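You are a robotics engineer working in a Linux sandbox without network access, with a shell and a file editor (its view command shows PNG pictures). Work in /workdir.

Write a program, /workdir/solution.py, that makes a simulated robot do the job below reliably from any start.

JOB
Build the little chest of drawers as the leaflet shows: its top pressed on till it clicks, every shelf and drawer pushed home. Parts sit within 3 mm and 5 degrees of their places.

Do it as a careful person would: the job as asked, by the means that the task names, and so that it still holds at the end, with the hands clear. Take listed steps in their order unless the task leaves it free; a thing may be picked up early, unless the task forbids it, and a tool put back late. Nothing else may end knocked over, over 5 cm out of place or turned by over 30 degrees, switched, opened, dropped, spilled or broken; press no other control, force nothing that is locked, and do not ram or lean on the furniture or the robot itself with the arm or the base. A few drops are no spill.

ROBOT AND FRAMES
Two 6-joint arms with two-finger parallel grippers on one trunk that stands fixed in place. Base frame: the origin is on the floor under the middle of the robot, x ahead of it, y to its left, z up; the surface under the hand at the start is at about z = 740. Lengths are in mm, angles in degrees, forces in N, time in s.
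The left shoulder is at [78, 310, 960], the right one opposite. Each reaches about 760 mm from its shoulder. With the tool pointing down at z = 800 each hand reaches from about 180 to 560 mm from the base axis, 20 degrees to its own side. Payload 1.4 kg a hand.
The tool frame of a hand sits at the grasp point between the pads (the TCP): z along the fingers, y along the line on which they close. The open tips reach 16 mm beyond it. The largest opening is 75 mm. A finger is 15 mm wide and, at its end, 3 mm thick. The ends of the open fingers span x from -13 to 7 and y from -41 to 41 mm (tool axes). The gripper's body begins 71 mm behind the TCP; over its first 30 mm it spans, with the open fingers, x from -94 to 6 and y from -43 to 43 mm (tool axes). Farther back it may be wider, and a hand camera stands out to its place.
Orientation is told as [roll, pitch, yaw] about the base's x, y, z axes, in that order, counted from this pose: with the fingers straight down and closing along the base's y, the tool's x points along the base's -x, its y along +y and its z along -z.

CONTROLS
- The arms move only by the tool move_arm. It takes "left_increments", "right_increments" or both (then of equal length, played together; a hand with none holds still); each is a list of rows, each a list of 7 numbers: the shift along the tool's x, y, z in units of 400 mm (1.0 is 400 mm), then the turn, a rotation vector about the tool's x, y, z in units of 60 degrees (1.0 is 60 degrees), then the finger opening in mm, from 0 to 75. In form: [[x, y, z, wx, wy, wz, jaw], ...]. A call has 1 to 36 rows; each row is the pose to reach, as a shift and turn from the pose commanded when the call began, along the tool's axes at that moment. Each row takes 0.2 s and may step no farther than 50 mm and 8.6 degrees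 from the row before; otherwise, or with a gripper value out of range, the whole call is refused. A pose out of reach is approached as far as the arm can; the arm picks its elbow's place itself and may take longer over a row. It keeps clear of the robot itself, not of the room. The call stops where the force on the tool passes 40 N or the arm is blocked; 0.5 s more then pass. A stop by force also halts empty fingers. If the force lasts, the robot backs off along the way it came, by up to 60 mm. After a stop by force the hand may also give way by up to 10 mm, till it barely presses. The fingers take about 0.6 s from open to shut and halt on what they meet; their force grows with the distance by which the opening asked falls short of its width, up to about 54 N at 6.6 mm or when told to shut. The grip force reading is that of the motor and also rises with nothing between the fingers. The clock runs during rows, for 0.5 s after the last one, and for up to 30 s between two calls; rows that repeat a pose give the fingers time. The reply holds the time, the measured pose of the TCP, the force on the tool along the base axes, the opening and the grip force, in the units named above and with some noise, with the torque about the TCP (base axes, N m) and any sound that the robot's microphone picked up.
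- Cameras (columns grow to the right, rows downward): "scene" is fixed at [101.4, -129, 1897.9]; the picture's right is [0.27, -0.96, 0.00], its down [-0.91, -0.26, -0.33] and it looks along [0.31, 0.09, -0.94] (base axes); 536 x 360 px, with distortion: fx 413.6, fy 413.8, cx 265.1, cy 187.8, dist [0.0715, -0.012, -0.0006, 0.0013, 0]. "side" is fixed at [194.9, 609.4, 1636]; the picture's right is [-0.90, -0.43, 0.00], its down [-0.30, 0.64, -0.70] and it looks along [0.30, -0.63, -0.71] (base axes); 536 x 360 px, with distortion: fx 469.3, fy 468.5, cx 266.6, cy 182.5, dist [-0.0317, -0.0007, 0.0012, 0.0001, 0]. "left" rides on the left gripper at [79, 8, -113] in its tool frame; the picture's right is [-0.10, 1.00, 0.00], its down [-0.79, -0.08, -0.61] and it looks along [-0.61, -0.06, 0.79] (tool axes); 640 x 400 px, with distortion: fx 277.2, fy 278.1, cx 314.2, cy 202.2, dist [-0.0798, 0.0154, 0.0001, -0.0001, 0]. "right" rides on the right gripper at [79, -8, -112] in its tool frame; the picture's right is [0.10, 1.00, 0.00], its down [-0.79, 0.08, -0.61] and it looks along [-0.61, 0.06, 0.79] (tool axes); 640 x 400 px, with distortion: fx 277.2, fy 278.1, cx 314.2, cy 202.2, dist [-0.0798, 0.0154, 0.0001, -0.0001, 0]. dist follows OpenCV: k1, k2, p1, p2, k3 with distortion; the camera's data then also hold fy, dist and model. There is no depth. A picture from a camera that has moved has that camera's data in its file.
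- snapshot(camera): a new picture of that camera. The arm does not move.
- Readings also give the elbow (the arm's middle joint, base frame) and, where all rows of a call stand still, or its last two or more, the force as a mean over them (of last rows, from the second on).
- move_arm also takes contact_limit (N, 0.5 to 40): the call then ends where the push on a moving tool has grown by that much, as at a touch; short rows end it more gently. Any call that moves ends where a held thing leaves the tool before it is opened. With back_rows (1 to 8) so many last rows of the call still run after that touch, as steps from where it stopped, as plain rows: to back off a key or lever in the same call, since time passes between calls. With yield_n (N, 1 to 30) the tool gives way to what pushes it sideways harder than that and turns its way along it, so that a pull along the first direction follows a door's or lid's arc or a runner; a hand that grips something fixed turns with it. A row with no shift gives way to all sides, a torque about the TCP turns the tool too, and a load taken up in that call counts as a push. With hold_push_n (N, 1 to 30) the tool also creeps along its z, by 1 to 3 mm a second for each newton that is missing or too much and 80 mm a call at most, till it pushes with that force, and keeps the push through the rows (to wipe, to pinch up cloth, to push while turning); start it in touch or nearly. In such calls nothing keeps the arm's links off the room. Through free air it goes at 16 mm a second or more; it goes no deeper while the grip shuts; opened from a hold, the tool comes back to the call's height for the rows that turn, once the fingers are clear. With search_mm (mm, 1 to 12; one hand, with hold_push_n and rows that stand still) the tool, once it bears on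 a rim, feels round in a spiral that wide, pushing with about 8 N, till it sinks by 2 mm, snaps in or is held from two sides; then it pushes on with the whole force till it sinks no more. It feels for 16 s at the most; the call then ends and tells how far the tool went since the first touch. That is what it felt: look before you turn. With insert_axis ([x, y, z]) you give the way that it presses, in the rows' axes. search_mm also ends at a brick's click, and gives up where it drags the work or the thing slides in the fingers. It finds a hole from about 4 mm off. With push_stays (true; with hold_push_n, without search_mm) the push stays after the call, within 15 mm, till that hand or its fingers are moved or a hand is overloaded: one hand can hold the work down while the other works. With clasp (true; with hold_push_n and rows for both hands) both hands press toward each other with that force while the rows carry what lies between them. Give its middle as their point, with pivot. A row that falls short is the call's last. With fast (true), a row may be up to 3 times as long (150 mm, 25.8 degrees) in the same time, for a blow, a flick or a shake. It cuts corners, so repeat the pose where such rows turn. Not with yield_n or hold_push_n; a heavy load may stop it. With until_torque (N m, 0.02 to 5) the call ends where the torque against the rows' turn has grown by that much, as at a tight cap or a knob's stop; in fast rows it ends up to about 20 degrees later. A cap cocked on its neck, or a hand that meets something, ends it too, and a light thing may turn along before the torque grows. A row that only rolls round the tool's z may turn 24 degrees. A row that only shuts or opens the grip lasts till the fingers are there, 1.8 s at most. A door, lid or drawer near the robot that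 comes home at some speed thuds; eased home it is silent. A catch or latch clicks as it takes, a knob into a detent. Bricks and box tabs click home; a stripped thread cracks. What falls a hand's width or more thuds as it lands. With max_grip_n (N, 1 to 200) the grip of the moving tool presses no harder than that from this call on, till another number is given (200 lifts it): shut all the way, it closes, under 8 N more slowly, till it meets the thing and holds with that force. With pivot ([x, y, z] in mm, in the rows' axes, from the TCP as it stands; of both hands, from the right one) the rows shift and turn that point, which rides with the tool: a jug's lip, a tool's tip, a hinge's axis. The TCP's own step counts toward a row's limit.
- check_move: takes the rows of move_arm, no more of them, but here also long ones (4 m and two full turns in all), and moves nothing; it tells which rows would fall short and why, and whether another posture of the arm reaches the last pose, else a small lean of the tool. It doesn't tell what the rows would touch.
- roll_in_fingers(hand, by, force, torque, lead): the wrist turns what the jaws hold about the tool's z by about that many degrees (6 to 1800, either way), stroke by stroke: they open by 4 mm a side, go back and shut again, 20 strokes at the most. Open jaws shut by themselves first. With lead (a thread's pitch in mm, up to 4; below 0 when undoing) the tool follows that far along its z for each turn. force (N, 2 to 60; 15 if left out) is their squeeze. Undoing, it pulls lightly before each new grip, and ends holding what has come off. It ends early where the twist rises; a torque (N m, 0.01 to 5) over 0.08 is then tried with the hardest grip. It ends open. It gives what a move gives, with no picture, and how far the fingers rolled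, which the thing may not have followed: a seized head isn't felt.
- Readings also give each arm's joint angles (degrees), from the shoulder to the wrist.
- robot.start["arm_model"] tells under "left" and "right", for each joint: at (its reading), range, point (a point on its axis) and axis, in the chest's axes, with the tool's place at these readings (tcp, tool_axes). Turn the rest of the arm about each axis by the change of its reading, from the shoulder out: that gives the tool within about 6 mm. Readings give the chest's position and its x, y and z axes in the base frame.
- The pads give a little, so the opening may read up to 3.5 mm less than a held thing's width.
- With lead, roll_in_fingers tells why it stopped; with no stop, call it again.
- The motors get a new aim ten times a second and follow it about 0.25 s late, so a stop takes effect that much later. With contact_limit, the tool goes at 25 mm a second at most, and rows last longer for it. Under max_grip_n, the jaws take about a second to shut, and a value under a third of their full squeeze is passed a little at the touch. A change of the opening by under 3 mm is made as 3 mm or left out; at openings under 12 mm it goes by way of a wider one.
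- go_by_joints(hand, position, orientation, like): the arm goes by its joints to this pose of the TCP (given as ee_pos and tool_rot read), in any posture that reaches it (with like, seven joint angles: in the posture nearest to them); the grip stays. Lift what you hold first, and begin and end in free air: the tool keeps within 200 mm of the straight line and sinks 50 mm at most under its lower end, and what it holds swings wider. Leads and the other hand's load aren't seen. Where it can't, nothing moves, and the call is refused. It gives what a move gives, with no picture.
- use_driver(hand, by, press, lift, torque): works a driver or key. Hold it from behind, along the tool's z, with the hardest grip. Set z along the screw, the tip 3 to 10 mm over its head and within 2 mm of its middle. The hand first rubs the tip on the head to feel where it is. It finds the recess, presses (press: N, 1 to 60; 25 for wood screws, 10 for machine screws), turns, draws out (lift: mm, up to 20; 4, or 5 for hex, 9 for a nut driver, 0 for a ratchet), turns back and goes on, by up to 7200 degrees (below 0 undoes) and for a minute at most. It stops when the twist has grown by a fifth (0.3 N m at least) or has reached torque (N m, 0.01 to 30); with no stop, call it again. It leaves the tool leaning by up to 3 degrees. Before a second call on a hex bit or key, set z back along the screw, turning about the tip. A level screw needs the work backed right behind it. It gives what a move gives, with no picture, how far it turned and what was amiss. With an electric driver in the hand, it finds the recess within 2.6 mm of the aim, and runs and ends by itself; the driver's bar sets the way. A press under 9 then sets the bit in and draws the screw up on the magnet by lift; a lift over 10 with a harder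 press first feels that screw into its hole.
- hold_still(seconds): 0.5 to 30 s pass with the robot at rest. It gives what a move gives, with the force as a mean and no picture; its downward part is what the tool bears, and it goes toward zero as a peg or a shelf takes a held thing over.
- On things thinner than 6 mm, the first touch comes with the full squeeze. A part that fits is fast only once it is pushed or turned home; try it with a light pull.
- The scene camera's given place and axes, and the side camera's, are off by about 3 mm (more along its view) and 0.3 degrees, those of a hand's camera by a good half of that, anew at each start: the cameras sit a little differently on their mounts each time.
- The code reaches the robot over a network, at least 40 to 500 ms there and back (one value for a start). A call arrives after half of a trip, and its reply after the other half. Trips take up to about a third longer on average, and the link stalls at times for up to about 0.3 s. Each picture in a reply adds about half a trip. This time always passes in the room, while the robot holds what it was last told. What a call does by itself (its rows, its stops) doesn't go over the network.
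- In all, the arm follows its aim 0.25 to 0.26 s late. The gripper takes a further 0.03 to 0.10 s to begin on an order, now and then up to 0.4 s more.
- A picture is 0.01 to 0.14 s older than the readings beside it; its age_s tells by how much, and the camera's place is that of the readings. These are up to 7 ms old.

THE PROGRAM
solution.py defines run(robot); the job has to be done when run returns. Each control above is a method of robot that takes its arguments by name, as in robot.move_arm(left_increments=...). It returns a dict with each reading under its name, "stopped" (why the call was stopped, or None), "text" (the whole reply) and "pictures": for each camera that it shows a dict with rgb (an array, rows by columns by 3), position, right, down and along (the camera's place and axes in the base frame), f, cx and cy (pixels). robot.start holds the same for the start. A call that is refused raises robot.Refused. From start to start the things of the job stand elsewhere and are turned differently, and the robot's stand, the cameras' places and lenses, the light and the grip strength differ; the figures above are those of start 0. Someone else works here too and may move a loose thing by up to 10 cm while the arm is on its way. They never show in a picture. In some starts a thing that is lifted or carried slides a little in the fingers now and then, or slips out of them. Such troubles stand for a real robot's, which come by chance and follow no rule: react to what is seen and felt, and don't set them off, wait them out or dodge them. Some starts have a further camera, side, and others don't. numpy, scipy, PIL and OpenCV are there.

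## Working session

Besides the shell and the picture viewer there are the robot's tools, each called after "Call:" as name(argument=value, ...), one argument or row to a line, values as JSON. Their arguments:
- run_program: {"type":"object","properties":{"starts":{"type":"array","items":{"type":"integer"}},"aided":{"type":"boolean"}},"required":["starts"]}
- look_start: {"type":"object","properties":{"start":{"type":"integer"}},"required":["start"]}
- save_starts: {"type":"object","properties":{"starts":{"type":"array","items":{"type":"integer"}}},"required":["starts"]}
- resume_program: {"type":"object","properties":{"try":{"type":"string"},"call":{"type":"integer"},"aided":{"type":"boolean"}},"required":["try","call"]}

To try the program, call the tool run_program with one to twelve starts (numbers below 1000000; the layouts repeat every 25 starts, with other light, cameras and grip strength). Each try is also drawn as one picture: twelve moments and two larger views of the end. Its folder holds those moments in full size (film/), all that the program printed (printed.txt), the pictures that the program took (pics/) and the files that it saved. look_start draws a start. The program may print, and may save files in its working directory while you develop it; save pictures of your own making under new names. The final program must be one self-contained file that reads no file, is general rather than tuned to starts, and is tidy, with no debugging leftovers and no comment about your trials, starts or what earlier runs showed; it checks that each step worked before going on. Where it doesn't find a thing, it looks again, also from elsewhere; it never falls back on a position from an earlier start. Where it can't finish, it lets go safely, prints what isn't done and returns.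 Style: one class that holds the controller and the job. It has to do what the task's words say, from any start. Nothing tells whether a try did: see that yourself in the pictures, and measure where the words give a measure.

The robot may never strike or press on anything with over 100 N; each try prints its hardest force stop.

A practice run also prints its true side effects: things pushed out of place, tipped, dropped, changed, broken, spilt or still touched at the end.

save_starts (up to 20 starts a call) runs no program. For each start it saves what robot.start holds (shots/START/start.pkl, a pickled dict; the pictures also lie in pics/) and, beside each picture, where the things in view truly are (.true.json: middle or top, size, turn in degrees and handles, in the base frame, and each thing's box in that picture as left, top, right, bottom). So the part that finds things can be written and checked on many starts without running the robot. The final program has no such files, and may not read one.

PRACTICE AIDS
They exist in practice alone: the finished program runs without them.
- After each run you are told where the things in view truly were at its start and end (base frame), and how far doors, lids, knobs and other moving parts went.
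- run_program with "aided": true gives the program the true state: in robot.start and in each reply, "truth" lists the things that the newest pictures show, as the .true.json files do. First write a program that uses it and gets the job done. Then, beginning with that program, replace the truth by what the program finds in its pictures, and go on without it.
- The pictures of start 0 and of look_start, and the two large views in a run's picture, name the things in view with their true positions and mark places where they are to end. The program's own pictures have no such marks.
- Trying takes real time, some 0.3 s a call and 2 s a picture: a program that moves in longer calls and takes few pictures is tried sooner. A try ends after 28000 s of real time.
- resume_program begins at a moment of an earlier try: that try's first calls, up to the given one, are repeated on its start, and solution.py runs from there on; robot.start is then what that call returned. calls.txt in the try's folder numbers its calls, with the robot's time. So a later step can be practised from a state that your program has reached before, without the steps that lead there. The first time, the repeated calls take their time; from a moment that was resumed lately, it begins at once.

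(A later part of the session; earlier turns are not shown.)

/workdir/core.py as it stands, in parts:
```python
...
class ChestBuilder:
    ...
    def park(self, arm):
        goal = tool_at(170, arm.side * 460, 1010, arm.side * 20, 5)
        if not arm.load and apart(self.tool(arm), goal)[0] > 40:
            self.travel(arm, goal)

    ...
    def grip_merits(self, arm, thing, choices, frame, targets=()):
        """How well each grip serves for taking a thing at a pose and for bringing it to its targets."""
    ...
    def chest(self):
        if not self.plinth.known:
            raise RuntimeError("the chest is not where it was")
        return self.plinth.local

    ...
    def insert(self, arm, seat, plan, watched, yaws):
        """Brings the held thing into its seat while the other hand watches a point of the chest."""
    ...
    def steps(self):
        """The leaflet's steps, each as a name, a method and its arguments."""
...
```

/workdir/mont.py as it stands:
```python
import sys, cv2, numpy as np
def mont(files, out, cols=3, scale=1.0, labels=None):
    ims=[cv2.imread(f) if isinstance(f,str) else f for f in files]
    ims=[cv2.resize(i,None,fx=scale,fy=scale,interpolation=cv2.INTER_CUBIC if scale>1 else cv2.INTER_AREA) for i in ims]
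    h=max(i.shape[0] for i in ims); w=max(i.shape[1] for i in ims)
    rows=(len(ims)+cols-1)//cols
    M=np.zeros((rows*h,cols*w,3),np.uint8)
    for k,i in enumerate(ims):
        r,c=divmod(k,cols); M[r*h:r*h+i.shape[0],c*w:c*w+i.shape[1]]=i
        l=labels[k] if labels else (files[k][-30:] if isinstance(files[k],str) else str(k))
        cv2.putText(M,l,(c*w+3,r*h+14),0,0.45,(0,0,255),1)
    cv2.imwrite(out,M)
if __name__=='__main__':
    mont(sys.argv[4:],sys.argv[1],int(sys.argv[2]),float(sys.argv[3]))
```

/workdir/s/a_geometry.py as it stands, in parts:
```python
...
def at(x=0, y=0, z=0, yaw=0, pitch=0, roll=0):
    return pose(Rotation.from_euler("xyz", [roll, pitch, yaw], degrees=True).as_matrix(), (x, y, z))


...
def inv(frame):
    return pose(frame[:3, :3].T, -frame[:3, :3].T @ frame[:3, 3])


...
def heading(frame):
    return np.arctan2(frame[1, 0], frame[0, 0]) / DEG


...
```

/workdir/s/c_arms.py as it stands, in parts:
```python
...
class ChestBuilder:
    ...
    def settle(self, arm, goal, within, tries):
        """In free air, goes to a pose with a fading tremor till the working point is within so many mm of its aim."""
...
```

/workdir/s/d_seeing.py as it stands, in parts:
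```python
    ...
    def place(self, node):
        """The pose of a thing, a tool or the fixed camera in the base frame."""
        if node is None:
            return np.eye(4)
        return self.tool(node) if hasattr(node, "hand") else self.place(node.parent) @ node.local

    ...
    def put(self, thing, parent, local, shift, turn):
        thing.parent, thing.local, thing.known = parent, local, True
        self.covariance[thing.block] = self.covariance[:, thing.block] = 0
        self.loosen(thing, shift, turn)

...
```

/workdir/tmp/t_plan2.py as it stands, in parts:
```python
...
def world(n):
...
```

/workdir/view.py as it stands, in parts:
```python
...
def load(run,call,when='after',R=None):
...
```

```bash
cd /workdir; cat s/g_job.py dev.py x.py build.sh; cat tmp/t_plan2.py
```

```text
    # ------------------------------------------------------------ the job

    def face(self, thing, yaw):
        """Of the two ways to regard a symmetric thing, takes the one nearer to a heading."""
        self.locate(thing)
        if thing.parent is None and abs(wrap(heading(thing.local) - yaw)) > 90:
            self.put(thing, None, thing.local @ at(yaw=180), 1, 1)

    def stash_top(self):
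        """Lays the top on the shelves, where both hands reach it. That makes room for the chest."""
        spots = [self.board.local @ at(-90, v, RAIL_HEIGHT + 6, -90) for v in (271, 228, 185, 160)]
        merits = [min(8, *[self.grip_merits(arm, self.top, TOP_GRIPS, spot).max() for arm in self.arms]) for spot in spots]
        spot = spots[np.argmax(merits)]
        self.face(self.top, -90)
        self.grasp(self.left, self.top, TOP_GRIPS, [spot])
        self.set_down(self.left, spot)

    def choose_site(self):
        """A place for the chest that is clear of the other parts and that both arms can work at."""
        sites = np.array([self.board.local @ at(u, v, 0, yaw)
                          for yaw in (-45, -40, -50, -35) for u in (64, 76, 86) for v in range(150, -40, -10)])
        rim = SKINS["plinth"][SKINS["plinth"][:, 2] == PLINTH_HEIGHT]
        merits = 1.5 * self.clearance(rim, sites, [self.plinth])
        for hand, poses in WORK_POSES.items():
            for tool in poses:
                merits = np.minimum(merits, self.reach_margin(self.arms[HANDS.index(hand)], sites @ tool))
        return sites[merits.argmax()]

    def place_plinth(self):
        arm, plinth, site = self.right, self.plinth, self.choose_site()
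        self.face(plinth, heading(site))
        self.grasp(arm, plinth, PLINTH_GRIPS, [site])
        shifted = pose(self.place(plinth)[:3, :3], site[:3, 3])
        self.carry(arm, at(z=5) @ self.place(plinth), at(z=5) @ shifted, at(z=5) @ site, step=20)
        self.carry(arm, at(z=-3) @ site)
        self.release(arm, opening=58)
        self.let_move(plinth, 2, 2)
        self.move(arm, at(z=50) @ self.tool(arm), step=20)
        self.look(arm)
        distance, angle = apart(plinth.local, site)
        if not plinth.known or distance > 12 or angle > 6:
            raise RuntimeError("the plinth did not get to its place")

    def stand_upright(self, upright, seat):
        arm = self.left
        if arm.load is not upright:
            self.grasp(arm, upright, UPRIGHT_GRIPS, [self.chest() @ seat])
            self.carry(arm, at(z=45) @ self.place(upright), step=12)
        self.insert(arm, seat, UPRIGHT_ENTRY, apply(seat, (0, 0, 96)), (90, 75, 60, 105))
        for force in (2, 3, 4, 5):
            self.feed(arm, seat, [(at(-1, 0, 6), 1), (at(), 4), (at(), 6)], (1, 1, 0), (0, 0, -force))
            self.look_both(arm, upright)
            if self.offset(upright, seat)[2] < 4:
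                break
        self.release(arm, self.plinth)
        self.move(arm, self.tool(arm) @ at(z=-50), step=20)
        self.verify(arm, upright, seat, (5, 5, 3))

    def pass_back_over(self, back, target):
        """The left hand takes the panel from the rack and passes it to the right one."""
        if self.left.load is not back:
            self.grasp(self.left, back, BACK_GRIPS)
            self.carry(self.left, at(z=45) @ self.place(back), step=12)
        self.park(self.right)
        self.travel(self.left, at(330, 0, 870) @ inv(back.local))
        self.look(self.left)
        self.grasp(self.right, back, BACK_SECOND_GRIPS, [target])
        self.left.load = None
        self.set_jaw(self.left, 40)
        self.move(self.left, self.tool(self.left) @ at(z=-70))
        self.look(self.left)

    def fit_back(self, back, seat):
        arm, above = self.right, self.chest() @ at(z=140) @ seat
        if back.parent is self.plinth:
            self.grasp(arm, back, BACK_SECOND_GRIPS, [above])
            self.carry(arm, above, step=12)
        elif arm.load is not back:
            self.pass_back_over(back, above)
        self.insert(arm, seat, BACK_ENTRY, (61, 0, 160), (0, -15, 15, -30))
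        self.feed(arm, seat, [(BACK_ENTRY.goal, 1), (at(z=16), 14)])
        self.release(arm, self.plinth, 22)
        self.move(arm, self.tool(arm) @ at(z=-50), step=20)
        self.put(back, self.plinth, seat @ at(z=3), (1, 1, 6), .7)
        self.verify(arm, back, seat, (5, 5, 8))

    def fit_top(self, top, seat):
        arm = self.right
        if arm.load is not top:
            self.grasp(arm, top, TOP_GRIPS, [self.chest() @ at(z=25) @ seat])
            self.carry(arm, at(z=40) @ self.place(top))
        self.insert(arm, seat, TOP_ENTRY, (0, 0, 150), (0, -15, 15, -30))
        self.heard = ""
        for force in range(18, 40, 3):
            if "snap" not in self.heard:
                self.press(arm, (0, 0, -force))
        if "snap" not in self.heard:
            raise RuntimeError("the top does not click")
        self.release(arm, self.plinth)
        self.move(arm, self.tool(arm) @ at(z=-50), step=20)
        self.verify(arm, top, seat, (4, 4, 3))

    def fetch(self, thing, seat):
        """Takes a shelf or drawer by its front end in the left hand."""
        targets = [self.chest() @ seat @ at(x) for x in (-160, -60)]
        for arm in self.arms:
            if arm.load:
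                self.lay_aside(arm)
        for _ in range(4):
            if thing.kind == "shelf":
                self.face(thing, -20)
            self.locate(thing)
            if self.grip_merits(self.left, thing, FRONT_GRIPS[thing.kind], self.place(thing), targets).max() > 4:
                break
            self.restage(thing)
        self.grasp(self.left, thing, FRONT_GRIPS[thing.kind], targets)
        self.carry(self.left, at(z=35) @ self.place(thing))

    def slide_in(self, thing, seat):
        """Feeds a shelf or drawer in as far as the hand has room, and pushes it home."""
        arm = self.left
        if thing.parent is not self.plinth:
            self.fetch(thing, seat)
            plan = SHELF_ENTRY if thing.kind == "shelf" else DRAWER_ENTRIES[thing.colour]
            self.insert(arm, seat, plan, apply(seat, (-85, 0, 15)), (90, 75, 60, 105))
            stops = np.array([at(x) for x in range(-88, -20, 4)])
            room = self.clearance(hand_points(arm.opening), self.chest() @ seat @ stops @ inv(thing.local))
            self.feed(arm, seat, [(plan.goal, 1), (stops[max((np.minimum.accumulate(room) > 6).sum() - 1, 0)], 8)])
            self.release(arm, self.plinth)
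            self.move(arm, at(*self.chest()[:3, :3] @ (-65, 0, 5)) @ self.tool(arm), step=20)
            if self.look_both(arm, thing) < .3 or np.abs(self.offset(thing, seat, plan.tips)[0, 1:]).max() > 4:
                self.put(thing, None, self.place(thing), 3, 3)
                self.look_both(arm, thing)
                raise RuntimeError(f"the {thing.kind} did not stay in")
        else:
            self.watch(self.right, apply(seat, (-85, 0, 15)), (90, 75, 60, 105))
        self.push_home(thing, seat)

    def steps(self):
        """The leaflet's steps, each as a name, a method and its arguments."""
        yield "look the parts over", self.survey
        yield "lay the top aside", self.stash_top
        yield "set the plinth", self.place_plinth
        for upright, y in zip(self.uprights, (-PITCH, 0, PITCH)):
            yield f"stand the {upright.kind}", self.stand_upright, upright, at(0, y, PLINTH_HEIGHT)
        yield "slide the back down", self.fit_back, self.back, at(np.mean(BACK_GROOVE), 0, PLINTH_HEIGHT)
        yield "press the top on", self.fit_top, self.top, at(z=PLINTH_HEIGHT + PANEL_HEIGHT)
        shelves = sorted(self.shelves, key=lambda shelf: shelf.local[1, 3])
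        for shelf, (z, y) in zip(shelves, product(GROOVES, (-33, 33))):
            yield "slide a shelf in", self.slide_in, shelf, at(0, y, PLINTH_HEIGHT + z + .5)
        for drawer, y in zip(self.drawers, (-33, 33) * 3):
            yield (f"slide a {drawer.colour} drawer in", self.slide_in, drawer,
                   at(0, y, PLINTH_HEIGHT + DRAWER_FLOORS[drawer.colour] + .4))

    def recover(self):
        """Draws the hands back into free air after a mishap."""
        for arm in self.arms:
            try:
                self.move(arm, at(z=30) @ self.tool(arm) if arm.haven is None else arm.haven, step=20)
            except RuntimeError as trouble:
                print(f"While backing off, {trouble}.")
            if not arm.in_step:
                self.get_in_step(arm)

    def attempt(self, name, step, *arguments):
        for _ in range(6):
            try:
                if self.board.known:
                    self.locate(self.plinth)
                step(*arguments)
                return True
            except RuntimeError as trouble:
                print(f"While trying to {name}, {trouble}.")
                self.recover()
        return False

    def build(self):
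        for name, *step in self.steps():
            if not self.attempt(name, *step):
                print(f"Not done: {name}, and all that follows.")
                break
        for arm in self.arms:
            self.park(arm)


import pickle, time, traceback, copy
RESUME = None


class Spy:
    def __init__(s, robot):
        s.r = robot; s.start = robot.start; s.Refused = robot.Refused; s.calls = 0; s.last = robot.start; s.truth = robot.start.get('truth'); s.wait = 0
    def __getattr__(s, name):
        def call(**k):
            t = time.time(); s.calls += 1
            r = getattr(s.r, name)(**k); s.wait += time.time() - t
            if name == 'snapshot':
                s.truth = r.get('truth'); s.meta = {a: b for a, b in r['pictures'][k['camera']].items() if a != 'rgb'}
            else: s.last = r
            return r
        return call


def nm(b, t):
    return t.kind[:5].strip() + (t.colour[0] + str(b.drawers.index(t) % 2) if t.kind == 'drawer' else str([x is t for x in b.shelves].index(True)) if t.kind == 'shelf' else '') if t.kind != 'drawer' else t.colour[0] + str([x is t for x in b.drawers].index(True) % 2)


class Dev(ChestBuilder):
    def __init__(s, robot):
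        s.out = open('log.txt', 'w'); s.states = open('states.pkl', 'wb'); s.t0 = time.time()
        s.moves = open('moves.pkl', 'wb')
        if RESUME:
            s.robot = Spy(robot); s.unpack(open(RESUME, 'rb').read()); s.robot.calls = int(RESUME.split('_')[-1][:-4])
        else: super().__init__(Spy(robot))
    def say(s, *a):
        print('[%d]' % s.robot.calls, *[np.round(x, 1).tolist() if isinstance(x, np.ndarray) else '%.2f' % x if isinstance(x, float) else x for x in a], file=s.out, flush=True)
    def state(s): return {k: v for k, v in s.__dict__.items() if k not in ('robot', 'out', 'states', 'moves')}
    def pack(s):
        d = s.state()
        for t in s.things: t.shape = None
        raw = pickle.dumps(d)
        for t in s.things: t.shape = SHAPES[t.kind]
        return raw
    def unpack(s, raw):
        s.__dict__.update(pickle.loads(raw))
        for a in s.arms: a.focus = getattr(a, 'focus', np.zeros(3))
        for t in s.things: t.shape = SHAPES[t.kind]
    def snapshot(s, name):
        view = super().snapshot(name); s.before = None; raw = s.pack(); s.before = raw
        return view
    def dump(s, view):
        before, s.before = s.before, None
        pickle.dump(dict(call=s.robot.calls, cam=view.name, meta=s.robot.meta, before=before, after=s.pack(), truth=s.robot.truth), s.states); s.states.flush()
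    def look(s, arm, *a, **k):
        c0 = s.camera(arm.hand)[0]; t = time.process_time()
        view = super().look(arm, *a, **k); s.dump(view)
        s.say('look', arm.hand[0], '' if view.trusted else 'UNTRUSTED', 'cam moved %.1f %.2f' % apart(c0, s.camera(arm.hand)[0]), ' '.join('%s:%d/%.0f' % (nm(s, x), x.shown, 100 * x.support) for x in s.things if x.shown), 'lost:' + ','.join(nm(s, x) for x in s.things if not x.known), '%.1fs' % (time.process_time() - t))
        return view
    def find_board(s):
        try: super().find_board()
        finally:
            s.dump(SimpleNamespace(name='scene')); s.say('board', s.board.local[:2, 3], heading(s.board.local), 'lost:' + ','.join(nm(s, x) for x in s.things if not x.known))
    def search(s, view, thing, *a, **k):
        r = super().search(view, thing, *a, **k); s.say('search', nm(s, thing), r, s.place(thing)[:3, 3], heading(s.place(thing))); return r
    def send(s, arm, commands):
        try: super().send(arm, commands)
        finally: s.sent(arm, commands)
    def sent(s, arm, commands):
        L = s.robot.last
        pickle.dump(dict(call=s.robot.calls, hand=arm.hand, cmd=np.array(commands[-1]), q=arm.joints, f=L[arm.hand + '_ft_force'], t=L[arm.hand + '_ft_torque'], gap=arm.gap, grip=L[arm.hand + '_grip_force'], text=L['text']), s.moves); s.moves.flush()
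        if L['stopped']: s.say('STOPPED', arm.hand, L['stopped'])
        odd = [l for l in L['text'].split('\n') if not l.startswith(('clock', 'left_', 'right_', 'chest ', 'stops so far', 'left joints', 'right joints'))]
        if odd: s.say('TEXT', odd)
        if np.linalg.norm(L[arm.hand + '_ft_force']) > 20: s.say('FORCE', np.array(L[arm.hand + '_ft_force']))
    def settle(s, arm, goal, *a, **k):
        n = s.robot.calls; r = super().settle(arm, goal, *a, **k); T = s.tool(arm)
        s.say('settle', arm.hand[0], s.robot.calls - n, 'err', T[:3, 3] - goal[:3, 3], rotvec(T[:3, :3] @ goal[:3, :3].T) / DEG); return r
    def set_jaw(s, arm, jaw, *a, **k):
        super().set_jaw(arm, jaw, *a, **k); s.say('jaw', arm.hand[0], jaw, arm.gap, s.robot.last[arm.hand + '_grip_force'])
    def grasp(s, arm, thing, choices, targets=()):
        if thing.known and arm.load is not thing:
            m = s.grip_merits(arm, thing, choices, s.place(thing), targets); k = np.minimum(m, 8).argmax(); s.say('grip', arm.hand[0], nm(s, thing), int(k), float(m[k]), s.place(thing)[:3, 3], heading(s.place(thing)))
        super().grasp(arm, thing, choices, targets)
    def offset(s, thing, seat, point=(0, 0, 0)):
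        r = super().offset(thing, seat, point); s.say('  offset', nm(s, thing), r if r.size < 7 else np.abs(r).max(0)); return r
    def attempt(s, name, step, *a):
        def logged(*a):
            try: step(*a)
            except RuntimeError as e: s.say('TROUBLE', name, e); raise
        s.say('STEP', name)
        import io, contextlib
        with contextlib.redirect_stdout(io.StringIO()): r = super().attempt(name, logged, *a)
        s.stepno = getattr(s, 'stepno', 0) + 1; s.checkpoint('s%d' % s.stepno); return r
    def steps(s):
        return [x for x in super().steps()][s.stepno:] if RESUME else super().steps()
    def push_home(s, thing, seat):
        n = s.robot.calls; c = s.plinth.local
        try: super().push_home(thing, seat)
        finally: s.say('PUSHED', nm(s, thing), s.robot.calls - n, (inv(s.plinth.local @ seat) @ s.place(thing))[:3, 3], 'chest moved %.1f %.1f' % apart(c, s.plinth.local))
    def touched_depth(s, arm, thing, seat):
        r = super().touched_depth(arm, thing, seat); s.say('  touch %.1f' % r, (inv(s.plinth.local @ seat) @ s.tool(arm) @ inv(PUSHERS[thing.kind]))[:3, 3], 'seen %.1f' % (inv(seat) @ thing.local)[0, 3]); return r
    def look_both(s, arm, thing):
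        r = super().look_both(arm, thing); s.say('  support', nm(s, thing), float(r)); return r
    def route(s, arm, goal, points):
        t = time.process_time(); r = super().route(arm, goal, points); s.say('route', arm.hand[0], len(r), goal[:3, 3], '%.1fs' % (time.process_time() - t)); return r
    def try_entry(s, arm, seat, plan, scatter):
        t = arm.load; n = s.robot.calls; ok = super().try_entry(arm, seat, plan, scatter)
        rot = rotvec((inv(s.place(s.plinth) @ seat) @ s.place(t))[:3, :3]) / DEG
        s.say('TRIAL', {'drawer': 'D' + str(t.colour)[0], 'top': 'T', 'back': 'B', 'shelf': 'S'}.get(t.kind, 'U'), 0, int(ok), s.robot.calls - n, np.zeros(3), ChestBuilder.offset(s, t, seat @ plan.goal, plan.tips[0]), rot)
        return ok
    def checkpoint(s, name):
        s.before = None; open('ck_%s_%d.pkl' % (name, s.robot.calls), 'wb').write(s.pack()); s.say('CHECKPOINT', name, 'real %.0f wait %.0f cpu %.0f' % (time.time() - s.t0, s.robot.wait, time.process_time()))
    def report(s):
        for arm in s.arms: e = arm.errors; s.say(arm.hand, 'base', e[:3], e[3:5] / DEG, 'off', e[OFFSET] / DEG, 'lash', e[LASH] / DEG * 10, 'mount', e[MOUNT][:3], 'bias', arm.bias / DEG)
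        for t in s.things: s.say(nm(s, t), t.known, s.place(t)[:3, 3], heading(s.place(t)), 'knob', float(t.knob))


def run(robot):
    b = Dev(robot)
    try: script(b)
    except Exception:
        b.say(traceback.format_exc()); print(traceback.format_exc().splitlines()[-1])
    b.checkpoint('end'); b.report()
def script(b):
    b.build()
#!/bin/bash
# build.sh [dev files...]: core.py = the program; solution.py = core + dev files
cd /workdir; cat s/[a-z]_*.py > core.py; cat core.py "$@" > solution.py
from off import *
W=pickle.load(open('tmp/worlds.pkl','rb'))
def world(n):
    b,T,_=W[n]; b=pickle.loads(pickle.dumps(b))
    for t in b.things: t.shape=SHAPES[t.kind]
    sh=[x for x in T if 'shelf' in x['name']]; top=max(sh,key=lambda x:x['centre'][1])['centre']
    b.board.local=at(top[0]+90,top[1]-400,749)
    for k,s in enumerate(b.shelves): b.put(s,None,b.board.local@at(-90,142+86*k,9),1,1)
    b.put(b.plinth,None,b.board.local@at(65,-10),1,1); b.top.known=False
    D=[x for x in T if 'screw drawer' in x['name']]; U=[]
    for x in D:
        if not any(np.linalg.norm(np.subtract(x['centre'],u['centre']))<5 for u in U): U.append(x)
    assert len(U)==6,(n,len(U))
    for d in b.drawers:
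        x=[u for u in U if d.colour in u['name']][0]; U.remove(x)
        b.put(d,None,at(*x['centre'][:2],749,x['yaw']+90)@at(8),1,1)
    return b
def assemble(b):
    b.put(b.plinth,None,b.choose_site(),1,1)
    for u,y in zip(b.uprights,(-66,0,66)): b.put(u,b.plinth,at(0,y,24),1,1)
    b.put(b.back,b.plinth,at(61.6,0,24),1,1); b.put(b.top,b.plinth,at(z=154.6),1,1)
class Stop(Exception): pass
if __name__=='__main__':
  for n in map(int,sys.argv[1:]):
    b=world(n); assemble(b); C=b.plinth.local; t0=time.time()
    wm=[min(b.reach_margin(a,C@np.array(WORK_POSES[a.hand]))) for a in b.arms]
    o='%d b%s site %s %d work %s sh'%(n,b.board.local[:2,3].astype(int),C[:2,3].astype(int),round(heading(C)),np.round(wm).astype(int))
    def grasp(arm,thing,ch,targets=()):
        m=b.grip_merits(arm,thing,ch,b.place(thing),targets); b.k=np.minimum(m,8).argmax(); raise Stop
    b.grasp=grasp
    for t in b.shelves+b.drawers:
        o+=' '
        for _ in range(4):
            m=b.grip_merits(b.left,t,FRONT_GRIPS[t.kind],b.place(t)).max()
            if m>4: o+='D'; break
            try: b.restage(t)
            except Stop: o+='%s%d/%d'%(b.plan[1].hand[0],b.plan[0],b.k); t.local=b.plan[2]
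        t.known=False
        if t is b.shelves[-1]: o+=' |'
    print(o,'%.0fs'%(time.time()-t0),flush=True)
```

```bash
cd /workdir; cat off.py | head -40; cat > tmp/t_plan3.py <<'EOF'
import sys; sys.path.insert(0,'/workdir'); sys.path.insert(0,'/workdir/tmp')
from t_plan2 import *
class Mock:
    pass
def prep(n):
    b=world(n)
    for a in b.arms: a.focus=np.zeros(3); a.in_step=True
    def follow(arm,path,tremor=None,push=None):
        arm.joints=np.array(path[-1]); arm.command=arm.joints.copy(); arm.gap=arm.jaw if not arm.load else arm.gap
    b.follow=follow
    b.look=lambda arm: None
    def set_jaw(arm,jaw,rows=4):
        arm.jaw=float(jaw); arm.gap=b._w if jaw==0 else jaw
    b.set_jaw=set_jaw
    g0=b.grasp
    def grasp(arm,thing,ch,targets=()):
        m=b.grip_merits(arm,thing,ch,b.place(thing),targets); k=np.minimum(m,8).argmax(); b._w=ch[k].width-1
        b.log.append('%s%s%d/%d'%(arm.hand[0],thing.kind[0],k,m[k]))
        g0(arm,thing,ch,targets)
    b.grasp=grasp
    r0=b.route
    def route(arm,goal,points):
        t=time.process_time(); r=r0(arm,goal,points); b.rt.append((time.process_time()-t,len(r))); return r
    b.route=route
    b.log=[]; b.rt=[]
    b.heard=''
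    def press(arm,f): b.heard='snap'
    b.press=press
    b.look_both=lambda arm,thing: 1.
    def verify(arm,thing,seat,tol): b.put(thing,b.plinth,seat,.4,.3)
    b.verify=verify
    return b
if __name__=='__main__':
  for n in map(int,sys.argv[1:]):
    b=prep(n); t0=time.time()
    b.put(b.top,None,b.board.local@at(80,177,0,0),1,1)
    for a in b.arms: b.park(a)
    for name,step,*args in list(b.steps())[1:]:
        try: step(*args)
        except RuntimeError as e:
            b.log.append('!!%s: %s'%(name,e))
            break
        b.log.append('|')
    C=b.plinth.local
    print(n,'b',b.board.local[:2,3].astype(int),'site',(inv(b.board.local)@C)[:2,3].astype(int),round(heading(C)),' '.join(b.log),'routes %d max %.1fs sum %.0fs det %d'%(len(b.rt),max(b.rt)[0],sum(r[0] for r in b.rt),sum(r[1]>2 for r in b.rt)),'%.0fs'%(time.time()-t0),flush=True)
EOF
(timeout 550 python tmp/t_plan3.py 0 7 2>&1 | tail -20)
```

```text
import os; os.environ['OMP_NUM_THREADS']=os.environ['OPENBLAS_NUM_THREADS']='1'
import sys,pickle,time,json,glob; sys.path.insert(0,'/workdir')
from core import *
from mont import mont
cv2.setNumThreads(1)
np.set_printoptions(precision=2,suppress=True,linewidth=170)
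class Fake:
    Refused=KeyError
    def __init__(s,start): s.start=start; s.pic=None
    def snapshot(s,camera): return {'pictures':{camera:s.pic or s.start['pictures'][camera]}}
def overlay(b,view,scale=1.5,crop=None,lines=True):
    im=cv2.resize((view.rgb[:,:,::-1]*255).astype(np.uint8),None,fx=scale,fy=scale,interpolation=cv2.INTER_CUBIC)
    if lines:
      m=b.stretches(view,[t for t in b.things if t.known])
      for o,uv in zip(m.owner,m.uv):
        p,q=(((uv+.5)*scale-.5)*16).round().astype(int); cv2.line(im,tuple(p),tuple(q),[(0,255,0),(255,0,255),(255,255,0)][o%3],1,cv2.LINE_AA,4)
    if view.name!='scene': im=im[::-1,::-1].copy()
    return im if crop is None else im[int(crop[1]*scale):int(crop[3]*scale),int(crop[0]*scale):int(crop[2]*scale)].copy()
0 b [ 465 -150] site [ 65 -10] 0 lt8/-23 !!lay the top aside: the left hand cannot get at the top routes 2 max 0.1s sum 0s det 0 0s
7 b [415 -50] site [85  0] -45 lt8/11 | rp0/15 | lr0/10 !!stand the right side: the right side does not go in routes 10 max 0.4s sum 1s det 2 2s
```

```bash
cd /workdir; python - <<'EOF'
import re
s=open('tmp/t_plan3.py').read()
s=s.replace("at(80,177,0,0)","at(80,177,0,-90)")
s=s.replace("    b.verify=verify\n","""    b.verify=verify
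    t0=b.try_entry
    def try_entry(arm,seat,plan,sc):
        t0(arm,seat,plan,sc); b.settle(arm,b.chest()@seat@plan.goal@inv(arm.load.local),1,1); return True
    b.try_entry=try_entry
""")
open('tmp/t_plan3.py','w').write(s)
EOF
(timeout 550 python tmp/t_plan3.py 0 7 2>&1 | tail -20)
```

```text
0 b [ 465 -150] site [63 79] -50 lt2/10 | rp0/15 | lr0/10 | ld0/10 | ll0/9 | lb0/15 rb0/15 | rt4/15 | ls2/11 | ls2/11 | ls2/11 | ls2/11 | rd0/15 ld0/15 | rd0/14 ld0/15 | rd0/15 ld0/15 | rd4/15 ld0/15 | rd0/10 ld0/15 | rd0/15 ld0/15 | routes 97 max 2.5s sum 23s det 37 32s
7 b [415 -50] site [85  0] -45 lt0/15 | rp0/15 | lr0/10 | ld0/10 | ll0/9 | lb0/15 rb0/15 | rt2/10 | ls0/15 ls0/15 | ls0/15 ls0/15 | ls0/15 ls0/15 | ls0/15 ls0/15 | rd48/15 ld0/10 | rd16/15 ld0/10 | ld48/9 ld0/10 | rd0/13 ld0/10 | rd0/13 ld0/10 | rd0/13 ld0/10 | routes 104 max 3.2s sum 26s det 26 36s
```

```bash
cd /workdir; (timeout 570 python tmp/t_plan3.py 1 2 3 4 5 6 8 9 10 11 12 > tmp/p1.txt 2>&1 &) ; timeout 570 python tmp/t_plan3.py 13 14 15 16 17 18 19 20 21 22 23 24 > tmp/p2.txt 2>&1; sleep 5; cat tmp/p1.txt tmp/p2.txt | sed 's/| rp0\/15 | lr0\/1. | ld0\/1. | ll0\/[0-9]* | lb0\/15 rb0\/15 |/../' | cut -c1-330
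```

```text
1 b [ 465 -100] site [63 29] -50 lt2/15 | rp0/12 | lr0/10 | ld0/10 | ll0/9 | lb0/15 rb0/15 | rt6/14 | ls2/11 | ls2/11 | ls2/11 | ls2/11 | rd0/15 ld0/15 | rd0/13 ld0/15 | ld0/9 | rd0/9 ld0/15 | rd2/15 ld0/15 | rd0/15 ld0/15 | routes 94 max 2.6s sum 24s det 31 31s
2 b [ 465 -200] site [63 89] -45 lt4/12 .. rt2/11 | ls2/11 | ls2/11 | ls2/11 | ls2/11 | rd0/15 ld0/15 | rd0/13 ld0/15 | rd0/15 ld0/15 | rd50/15 ld0/15 | rd2/15 ld0/15 | ld51/10 ld0/15 | routes 96 max 4.0s sum 25s det 33 34s
3 b [ 465 -100] site [63 29] -50 lt2/15 | rp0/12 | lr0/10 | ld0/10 | ll0/9 | lb0/15 rb0/15 | rt6/14 | ls2/11 | ls2/11 | ls2/11 | ls2/11 | rd16/15 ld0/15 | rd48/15 ld0/15 | rd48/15 ld0/15 | rd0/14 ld0/15 | ld0/15 | rd4/15 ld0/15 | routes 94 max 2.8s sum 29s det 31 37s
4 b [ 465 -200] site [63 89] -45 lt4/12 .. rt2/11 | ls2/11 | ls2/11 | ls2/11 | ls2/11 | rd1/15 ld2/7 | rd0/13 ld0/15 | ld48/9 ld0/15 | rd52/9 ld0/15 | rd2/15 ld0/15 | rd0/15 ld0/15 | routes 96 max 3.7s sum 29s det 37 37s
5 b [ 465 -100] site [63 49] -50 lt2/15 | rp0/12 | lr0/10 | ld0/10 | ll0/9 | lb0/15 rb0/15 | rt6/14 | ls2/11 | ls2/11 | ls2/11 | ls2/11 | rd0/15 ld0/15 | rd48/15 ld0/15 | ld52/14 ld0/15 | rd6/8 ld0/15 | rd0/13 ld0/15 | rd0/15 ld0/15 | routes 96 max 2.8s sum 28s det 33 37s
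6 b [ 465 -100] site [63 39] -50 lt2/15 | rp0/12 | lr0/10 | ld0/10 | ll0/9 | lb0/15 rb0/15 | rt6/14 | ls2/11 | ls2/11 | ls2/11 | ls2/11 | rd0/15 ld0/15 | rd0/13 ld0/15 | ld1/10 | rd48/9 ld0/15 | rd0/13 ld0/15 | rd9/15 ld48/15 ld0/15 | routes 96 max 3.3s sum 29s det 32 39s
8 b [ 465 -200] site [63 89] -45 lt4/12 .. rt2/11 | ls2/11 | ls2/11 | ls2/11 | ls2/11 | rd0/15 ld0/15 | rd0/13 ld0/15 | ld4/13 ld0/15 | rd2/11 ld0/15 | rd0/15 ld0/15 | rd0/15 ld0/15 | routes 96 max 3.5s sum 29s det 34 39s
9 b [ 415 -100] site [75  0] -50 lt0/15 .. rt2/10 | ls0/15 ls0/15 | ls0/15 ls0/15 | ls0/15 ls0/15 | ls0/15 ls0/15 | rd48/15 ld0/10 | rd6/9 ld0/10 | ld48/15 ld0/10 | rd0/15 ld0/10 | rd0/15 ld0/10 | rd48/15 ld0/10 | routes 104 max 3.2s sum 26s det 27 36s
10 b [415 -50] site [85  0] -45 lt0/15 .. rt2/10 | ls0/15 ls0/15 | ls0/15 ls0/15 | ls0/15 ls0/15 | ls0/15 ls0/15 | rd1/15 ld48/15 ld0/10 | rd16/15 ld0/10 | ld49/11 ld0/10 | rd8/8 ld0/10 | rd0/13 ld0/10 | rd0/13 ld0/10 | routes 106 max 3.7s sum 29s det 27 41s
11 b [ 465 -100] site [63 29] -50 lt2/15 | rp0/12 | lr0/10 | ld0/10 | ll0/9 | lb0/15 rb0/15 | rt6/14 | ls2/11 | ls2/11 | ls2/11 | ls2/11 | rd48/15 ld0/15 | rd0/13 ld0/15 | ld49/14 ld0/15 | rd0/15 ld0/15 | rd0/13 ld0/15 | rd48/15 ld0/15 | routes 96 max 2.6s sum 26s det 31 36s
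12 b [ 465 -200] site [63 89] -45 lt4/12 .. rt2/11 | ls2/11 | ls2/11 | ls2/11 | ls2/11 | rd48/15 ld0/15 | rd0/13 ld0/15 | rd0/11 ld0/15 | rd4/15 ld0/15 | rd2/15 ld0/15 | rd1/15 ld2/7 | routes 97 max 3.3s sum 28s det 35 37s
13 b [ 465 -200] site [63 89] -45 lt4/12 .. rt2/11 | ls2/11 | ls2/11 | ls2/11 | ls2/11 | rd0/15 ld0/15 | rd0/13 ld0/15 | rd6/10 ld0/15 | rd53/10 ld0/15 | rd2/15 ld0/15 | rd0/15 ld0/15 | routes 97 max 3.0s sum 24s det 35 32s
14 b [ 465 -200] site [63 89] -45 lt4/12 .. rt2/11 | ls2/11 | ls2/11 | ls2/11 | ls2/11 | rd0/15 ld0/15 | ld51/10 ld0/15 | rd0/15 ld0/15 | rd51/11 ld0/15 | rd1/13 ld2/7 | rd0/15 ld0/15 | routes 96 max 2.9s sum 23s det 36 31s
15 b [ 465 -200] site [63 89] -45 lt4/12 .. rt2/11 | ls2/11 | ls2/11 | ls2/11 | ls2/11 | rd0/15 ld0/15 | rd0/13 ld0/15 | rd0/15 ld0/15 | rd13/10 ld2/7 | rd2/15 ld0/15 | rd48/15 ld0/15 | routes 97 max 3.2s sum 27s det 36 37s
16 b [ 465 -150] site [63 79] -50 lt2/10 .. rt4/15 | ls2/11 | ls2/11 | ls2/11 | ls2/11 | rd0/15 ld0/15 | rd0/14 ld0/15 | ld2/11 ld0/15 | rd52/15 ld0/15 | rd0/10 ld0/15 | rd1/15 ld48/15 ld0/15 | routes 98 max 2.4s sum 26s det 36 36s
17 b [ 465 -200] site [63 89] -45 lt4/12 .. rt2/11 | ls2/11 | ls2/11 | ls2/11 | ls2/11 | rd2/8 ld0/15 | rd0/15 ld0/15 | rd0/11 ld0/15 | rd48/15 ld0/15 | rd48/15 ld0/15 | rd0/15 ld0/15 | routes 97 max 4.8s sum 29s det 34 38s
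18 b [415 -50] site [85  0] -45 lt0/15 .. rt2/10 | ls0/15 ls0/15 | ls0/15 ls0/15 | ls0/15 ls0/15 | ls0/15 ls0/15 | rd22/11 ld0/10 | rd16/15 ld0/10 | ld0/15 | rd22/7 ld0/10 | rd0/13 ld0/10 | rd0/13 ld0/10 | routes 102 max 3.5s sum 27s det 26 36s
19 b [ 415 -100] site [75  9] -50 lt0/15 .. rt2/10 | ls0/15 ls0/15 | ls0/15 ls0/15 | ls0/15 ls0/15 | ls0/15 ls0/15 | ld0/15 | rd24/15 ld0/10 | rd0/15 ld0/10 | rd0/15 ld0/10 | rd6/11 ld0/10 | rd0/15 ld0/10 | routes 102 max 4.1s sum 26s det 27 35s
20 b [ 465 -200] site [75 89] -45 lt4/12 .. rt4/15 | ls2/11 | ls2/11 | ls2/11 | ls2/11 | rd0/14 ld0/15 | ld0/15 | ld40/10 ld0/15 | rd50/11 ld0/15 | rd2/15 ld0/15 | rd0/15 ld0/15 | routes 93 max 3.6s sum 27s det 31 34s
21 b [ 415 -100] site [75  0] -50 lt0/15 .. rt2/10 | ls0/15 ls0/15 | ls0/15 ls0/15 | ls0/15 ls0/15 | ls0/15 ls0/15 | rd0/15 ld0/10 | rd6/9 ld0/10 | ld0/15 | rd0/15 ld0/10 | rd0/15 ld0/10 | rd6/11 ld0/10 | routes 102 max 3.4s sum 30s det 29 39s
22 b [ 465 -200] site [75 89] -45 lt4/12 .. rt4/15 | ls2/7 | ls2/11 | ls2/11 | ls2/11 | rd48/15 ld0/15 | ld48/12 ld0/15 | rd0/15 ld0/15 | rd52/15 ld0/15 | rd48/14 ld0/15 | rd0/15 ld0/15 | routes 96 max 4.4s sum 30s det 30 40s
23 b [ 465 -200] site [63 89] -45 lt4/12 .. rt2/11 | ls2/10 | ls2/11 | ls2/11 | ls2/11 | rd8/15 ld0/15 | rd0/13 ld0/15 | rd0/15 ld0/15 | rd2/10 ld0/15 | rd48/15 ld0/15 | rd1/15 ld2/7 | routes 97 max 4.2s sum 29s det 35 38s
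24 b [ 465 -150] site [63 79] -50 lt2/10 .. rt4/15 | ls2/11 | ls2/11 | ls2/11 | ls2/11 | rd48/15 ld0/15 | ld10/14 ld0/15 | rd48/15 ld0/15 | rd2/15 ld0/15 | rd0/10 ld0/15 | rd0/15 ld0/15 | routes 96 max 2.7s sum 26s det 36 34s
```

```bash
cd /workdir; ./build.sh dev.py x.py
```

```text
(no output)
```

Call:
run_program(
  starts=[0,2,5,7,8],
  aided=true,
)

```text
start 0: the program ran to its end; ended at 400 s after 199 calls; force stops 0; side effects: chest back is still touched; picture: runs/019_start0/film.png
truly, at the start (base frame, mm): chest side middle [556.0, 228.0, 833.0], turned -90.0 degrees; chest divider middle [550.0, 184.0, 833.0], turned -90.0 degrees; chest side middle [556.0, 140.0, 833.0], turned -90.0 degrees; chest back panel middle [550.0, 267.0, 820.0], turned 0.0 degrees; chest shelf middle [375.0, 250.0, 761.0], turned -90.0 degrees; chest shelf middle [375.0, 164.0, 761.0], turned -90.0 degrees; chest shelf middle [375.0, 78.0, 761.0], turned -90.0 degrees; chest shelf middle [375.0, -8.0, 761.0], turned -90.0 degrees; blue screw drawer middle [439.0, -551.0, 768.0], turned 160.0 degrees; blue screw drawer middle [542.0, -310.0, 768.0], turned -90.0 degrees; yellow screw drawer middle [381.0, -281.0, 768.0], turned -16.0 degrees; yellow screw drawer middle [552.0, -557.0, 768.0], turned -156.0 degrees; red screw drawer middle [543.0, -395.0, 768.0], turned -90.0 degrees; red screw drawer middle [383.0, -395.0, 768.0], turned -90.0 degrees; chest top middle [545.0, 27.0, 771.0], turned 0.0 degrees; hinge box middle [360.0, -785.0, 748.0], turned -6.0 degrees
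truly, at the end (base frame, mm): chest side middle [578.0, -37.0, 835.0], turned -135.0 degrees; chest divider middle [527.0, -79.0, 835.0], turned -135.0 degrees; chest side middle [485.0, -130.0, 835.0], turned -135.0 degrees; chest back panel middle [577.0, -122.0, 994.0], turned -135.0 degrees; chest shelf middle [375.0, 250.0, 761.0], turned -90.0 degrees; chest shelf middle [375.0, 164.0, 761.0], turned -90.0 degrees; chest shelf middle [375.0, 78.0, 761.0], turned -90.0 degrees; chest shelf middle [375.0, -8.0, 761.0], turned -90.0 degrees; blue screw drawer middle [439.0, -551.0, 768.0], turned 160.0 degrees; blue screw drawer middle [542.0, -310.0, 768.0], turned -90.0 degrees; yellow screw drawer middle [381.0, -281.0, 768.0], turned -15.0 degrees; yellow screw drawer middle [552.0, -557.0, 768.0], turned -156.0 degrees; red screw drawer middle [542.0, -395.0, 768.0], turned -90.0 degrees; red screw drawer middle [382.0, -395.0, 768.0], turned -90.0 degrees; chest top middle [374.0, 122.0, 786.0], turned 0.0 degrees; chest plinth middle [528.0, -80.0, 761.0], turned -135.0 degrees
Not done: slide the back down, and all that follows.

start 2: the program ran to its end; ended at 326 s after 136 calls; force stops 0; side effects: none; picture: runs/019_start2/film.png
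truly, at the start (base frame, mm): chest side middle [556.0, 178.0, 833.0], turned -90.0 degrees; chest divider middle [550.0, 134.0, 833.0], turned -90.0 degrees; chest side middle [556.0, 90.0, 833.0], turned -90.0 degrees; chest back panel middle [550.0, 217.0, 820.0], turned 0.0 degrees; chest shelf middle [375.0, 200.0, 761.0], turned -90.0 degrees; chest shelf middle [375.0, 114.0, 761.0], turned -90.0 degrees; chest shelf middle [375.0, 28.0, 761.0], turned -90.0 degrees; chest shelf middle [375.0, -58.0, 761.0], turned -90.0 degrees; blue screw drawer middle [316.0, -536.0, 768.0], turned 164.0 degrees; blue screw drawer middle [542.0, -360.0, 768.0], turned -90.0 degrees; yellow screw drawer middle [382.0, -360.0, 768.0], turned -90.0 degrees; yellow screw drawer middle [545.0, -560.0, 768.0], turned 149.0 degrees; red screw drawer middle [543.0, -445.0, 768.0], turned -90.0 degrees; red screw drawer middle [340.0, -206.0, 768.0], turned 12.0 degrees; chest top middle [545.0, -23.0, 771.0], turned 0.0 degrees; chest parts board middle [465.0, -200.0, 755.0], turned -90.0 degrees
truly, at the end (base frame, mm): chest side middle [556.0, 178.0, 833.0], turned -90.0 degrees; chest divider middle [529.0, -108.0, 835.0], turned -134.0 degrees; chest side middle [487.0, -159.0, 835.0], turned -134.0 degrees; chest back panel middle [550.0, 217.0, 820.0], turned 0.0 degrees; chest shelf middle [375.0, 200.0, 761.0], turned -90.0 degrees; chest shelf middle [375.0, 114.0, 761.0], turned -90.0 degrees; chest shelf middle [375.0, 28.0, 761.0], turned -90.0 degrees; chest shelf middle [375.0, -58.0, 761.0], turned -90.0 degrees; blue screw drawer middle [316.0, -536.0, 768.0], turned 164.0 degrees; blue screw drawer middle [542.0, -360.0, 768.0], turned -90.0 degrees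; yellow screw drawer middle [382.0, -360.0, 768.0], turned -90.0 degrees; yellow screw drawer middle [545.0, -560.0, 768.0], turned 150.0 degrees; red screw drawer middle [542.0, -445.0, 768.0], turned -90.0 degrees; red screw drawer middle [340.0, -206.0, 768.0], turned 12.0 degrees; chest top middle [376.0, 72.0, 786.0], turned 0.0 degrees
Not done: stand the left side, and all that follows.

start 5: the program ran to its end; ended at 2992 s after 1592 calls; force stops 0; side effects: none; picture: runs/019_start5/film.png
truly, at the start (base frame, mm): chest side middle [556.0, 278.0, 833.0], turned -90.0 degrees; chest divider middle [550.0, 234.0, 833.0], turned -90.0 degrees; chest side middle [556.0, 190.0, 833.0], turned -90.0 degrees; chest back panel middle [550.0, 317.0, 820.0], turned 0.0 degrees; chest shelf middle [375.0, 300.0, 761.0], turned -90.0 degrees; chest shelf middle [375.0, 214.0, 761.0], turned -90.0 degrees; chest shelf middle [375.0, 128.0, 761.0], turned -90.0 degrees; chest shelf middle [375.0, 42.0, 761.0], turned -90.0 degrees; blue screw drawer middle [343.0, -469.0, 768.0], turned -49.0 degrees; blue screw drawer middle [453.0, -264.0, 768.0], turned 86.0 degrees; yellow screw drawer middle [388.0, -147.0, 768.0], turned 149.0 degrees; yellow screw drawer middle [534.0, -492.0, 768.0], turned 152.0 degrees; red screw drawer middle [543.0, -345.0, 768.0], turned -90.0 degrees; red screw drawer middle [383.0, -345.0, 768.0], turned -90.0 degrees; chest top middle [545.0, 77.0, 771.0], turned 0.0 degrees; chest parts board middle [465.0, -100.0, 755.0], turned -90.0 degrees
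truly, at the end (base frame, mm): chest side middle [656.0, -108.0, 835.0], turned -129.0 degrees; chest divider middle [610.0, -156.0, 835.0], turned -129.0 degrees; chest side middle [574.0, -212.0, 835.0], turned -129.0 degrees; chest back panel middle [658.0, -195.0, 838.0], turned -128.0 degrees; chest shelf middle [629.0, -130.0, 861.0], turned -129.0 degrees; chest shelf middle [588.0, -181.0, 861.0], turned -129.0 degrees; chest shelf middle [627.0, -128.0, 815.0], turned -129.0 degrees; chest shelf middle [590.0, -183.0, 815.0], turned -129.0 degrees; blue screw drawer middle [585.0, -178.0, 792.0], turned -129.0 degrees; blue screw drawer middle [624.0, -125.0, 792.0], turned -128.0 degrees; yellow screw drawer middle [583.0, -178.0, 837.0], turned -129.0 degrees; yellow screw drawer middle [623.0, -125.0, 837.0], turned -129.0 degrees; red screw drawer middle [622.0, -123.0, 883.0], turned -130.0 degrees; red screw drawer middle [577.0, -173.0, 883.0], turned -129.0 degrees; chest top middle [610.0, -156.0, 926.0], turned 51.0 degrees; hinge box middle [360.0, -735.0, 748.0], turned -6.0 degrees

start 7: the program ran to its end; ended at 864 s after 377 calls; force stops 0; side effects: none; picture: runs/019_start7/film.png
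truly, at the start (base frame, mm): chest side middle [506.0, 328.0, 833.0], turned -90.0 degrees; chest divider middle [500.0, 284.0, 833.0], turned -90.0 degrees; chest side middle [506.0, 240.0, 833.0], turned -90.0 degrees; chest back panel middle [500.0, 367.0, 820.0], turned 0.0 degrees; chest shelf middle [325.0, 350.0, 761.0], turned -90.0 degrees; chest shelf middle [325.0, 264.0, 761.0], turned -90.0 degrees; chest shelf middle [325.0, 178.0, 761.0], turned -90.0 degrees; chest shelf middle [325.0, 92.0, 761.0], turned -90.0 degrees; blue screw drawer middle [296.0, -428.0, 768.0], turned 61.0 degrees; blue screw drawer middle [493.0, -210.0, 768.0], turned -90.0 degrees; yellow screw drawer middle [298.0, -200.0, 768.0], turned 58.0 degrees; yellow screw drawer middle [496.0, -458.0, 768.0], turned -142.0 degrees; red screw drawer middle [494.0, -345.0, 768.0], turned -90.0 degrees; red screw drawer middle [333.0, -295.0, 768.0], turned -90.0 degrees; chest top middle [523.0, 114.0, 771.0], turned -178.0 degrees; chest plinth middle [480.0, -60.0, 761.0], turned -90.0 degrees
truly, at the end (base frame, mm): chest side middle [548.0, -12.0, 835.0], turned -138.0 degrees; chest divider middle [492.0, -53.0, 835.0], turned -138.0 degrees; chest side middle [445.0, -103.0, 835.0], turned -139.0 degrees; chest back panel middle [536.0, -101.0, 866.0], turned -136.0 degrees; chest shelf middle [325.0, 350.0, 761.0], turned -90.0 degrees; chest shelf middle [325.0, 264.0, 761.0], turned -90.0 degrees; chest shelf middle [325.0, 178.0, 761.0], turned -90.0 degrees; chest shelf middle [325.0, 92.0, 761.0], turned -90.0 degrees; blue screw drawer middle [296.0, -428.0, 768.0], turned 61.0 degrees; blue screw drawer middle [493.0, -210.0, 768.0], turned -90.0 degrees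; yellow screw drawer middle [298.0, -200.0, 768.0], turned 58.0 degrees; yellow screw drawer middle [496.0, -458.0, 768.0], turned -142.0 degrees; red screw drawer middle [495.0, -345.0, 768.0], turned -90.0 degrees; red screw drawer middle [333.0, -295.0, 768.0], turned -90.0 degrees; chest top middle [326.0, 134.0, 786.0], turned -180.0 degrees; hinge box middle [310.0, -685.0, 748.0], turned -6.0 degrees
Not done: slide the back down, and all that follows.

start 8: the program ran to its end; ended at 316 s after 139 calls; force stops 0; side effects: none; picture: runs/019_start8/film.png
truly, at the start (base frame, mm): chest side middle [556.0, 178.0, 833.0], turned -90.0 degrees; chest divider middle [550.0, 134.0, 833.0], turned -90.0 degrees; chest side middle [556.0, 90.0, 833.0], turned -90.0 degrees; chest back panel middle [550.0, 217.0, 820.0], turned 0.0 degrees; chest shelf middle [375.0, 200.0, 761.0], turned -90.0 degrees; chest shelf middle [375.0, 114.0, 761.0], turned -90.0 degrees; chest shelf middle [375.0, 28.0, 761.0], turned -90.0 degrees; chest shelf middle [375.0, -58.0, 761.0], turned -90.0 degrees; blue screw drawer middle [339.0, -333.0, 768.0], turned -72.0 degrees; blue screw drawer middle [542.0, -360.0, 768.0], turned -90.0 degrees; yellow screw drawer middle [336.0, -178.0, 768.0], turned -94.0 degrees; yellow screw drawer middle [520.0, -602.0, 768.0], turned -147.0 degrees; red screw drawer middle [378.0, -615.0, 768.0], turned -73.0 degrees; red screw drawer middle [383.0, -445.0, 768.0], turned -90.0 degrees; chest top middle [545.0, -23.0, 771.0], turned 0.0 degrees; chest plinth middle [530.0, -210.0, 761.0], turned -90.0 degrees
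truly, at the end (base frame, mm): chest side middle [556.0, 178.0, 833.0], turned -90.0 degrees; chest divider middle [527.0, -96.0, 835.0], turned -130.0 degrees; chest side middle [489.0, -150.0, 835.0], turned -130.0 degrees; chest back panel middle [550.0, 217.0, 820.0], turned 0.0 degrees; chest shelf middle [375.0, 200.0, 761.0], turned -90.0 degrees; chest shelf middle [375.0, 114.0, 761.0], turned -90.0 degrees; chest shelf middle [375.0, 28.0, 761.0], turned -90.0 degrees; chest shelf middle [375.0, -58.0, 761.0], turned -90.0 degrees; blue screw drawer middle [339.0, -333.0, 768.0], turned -72.0 degrees; blue screw drawer middle [542.0, -360.0, 768.0], turned -90.0 degrees; yellow screw drawer middle [336.0, -178.0, 768.0], turned -94.0 degrees; yellow screw drawer middle [520.0, -602.0, 768.0], turned -147.0 degrees; red screw drawer middle [378.0, -615.0, 768.0], turned -73.0 degrees; red screw drawer middle [382.0, -445.0, 768.0], turned -90.0 degrees; chest top middle [376.0, 74.0, 786.0], turned 0.0 degrees
Not done: stand the left side, and all that follows.
```

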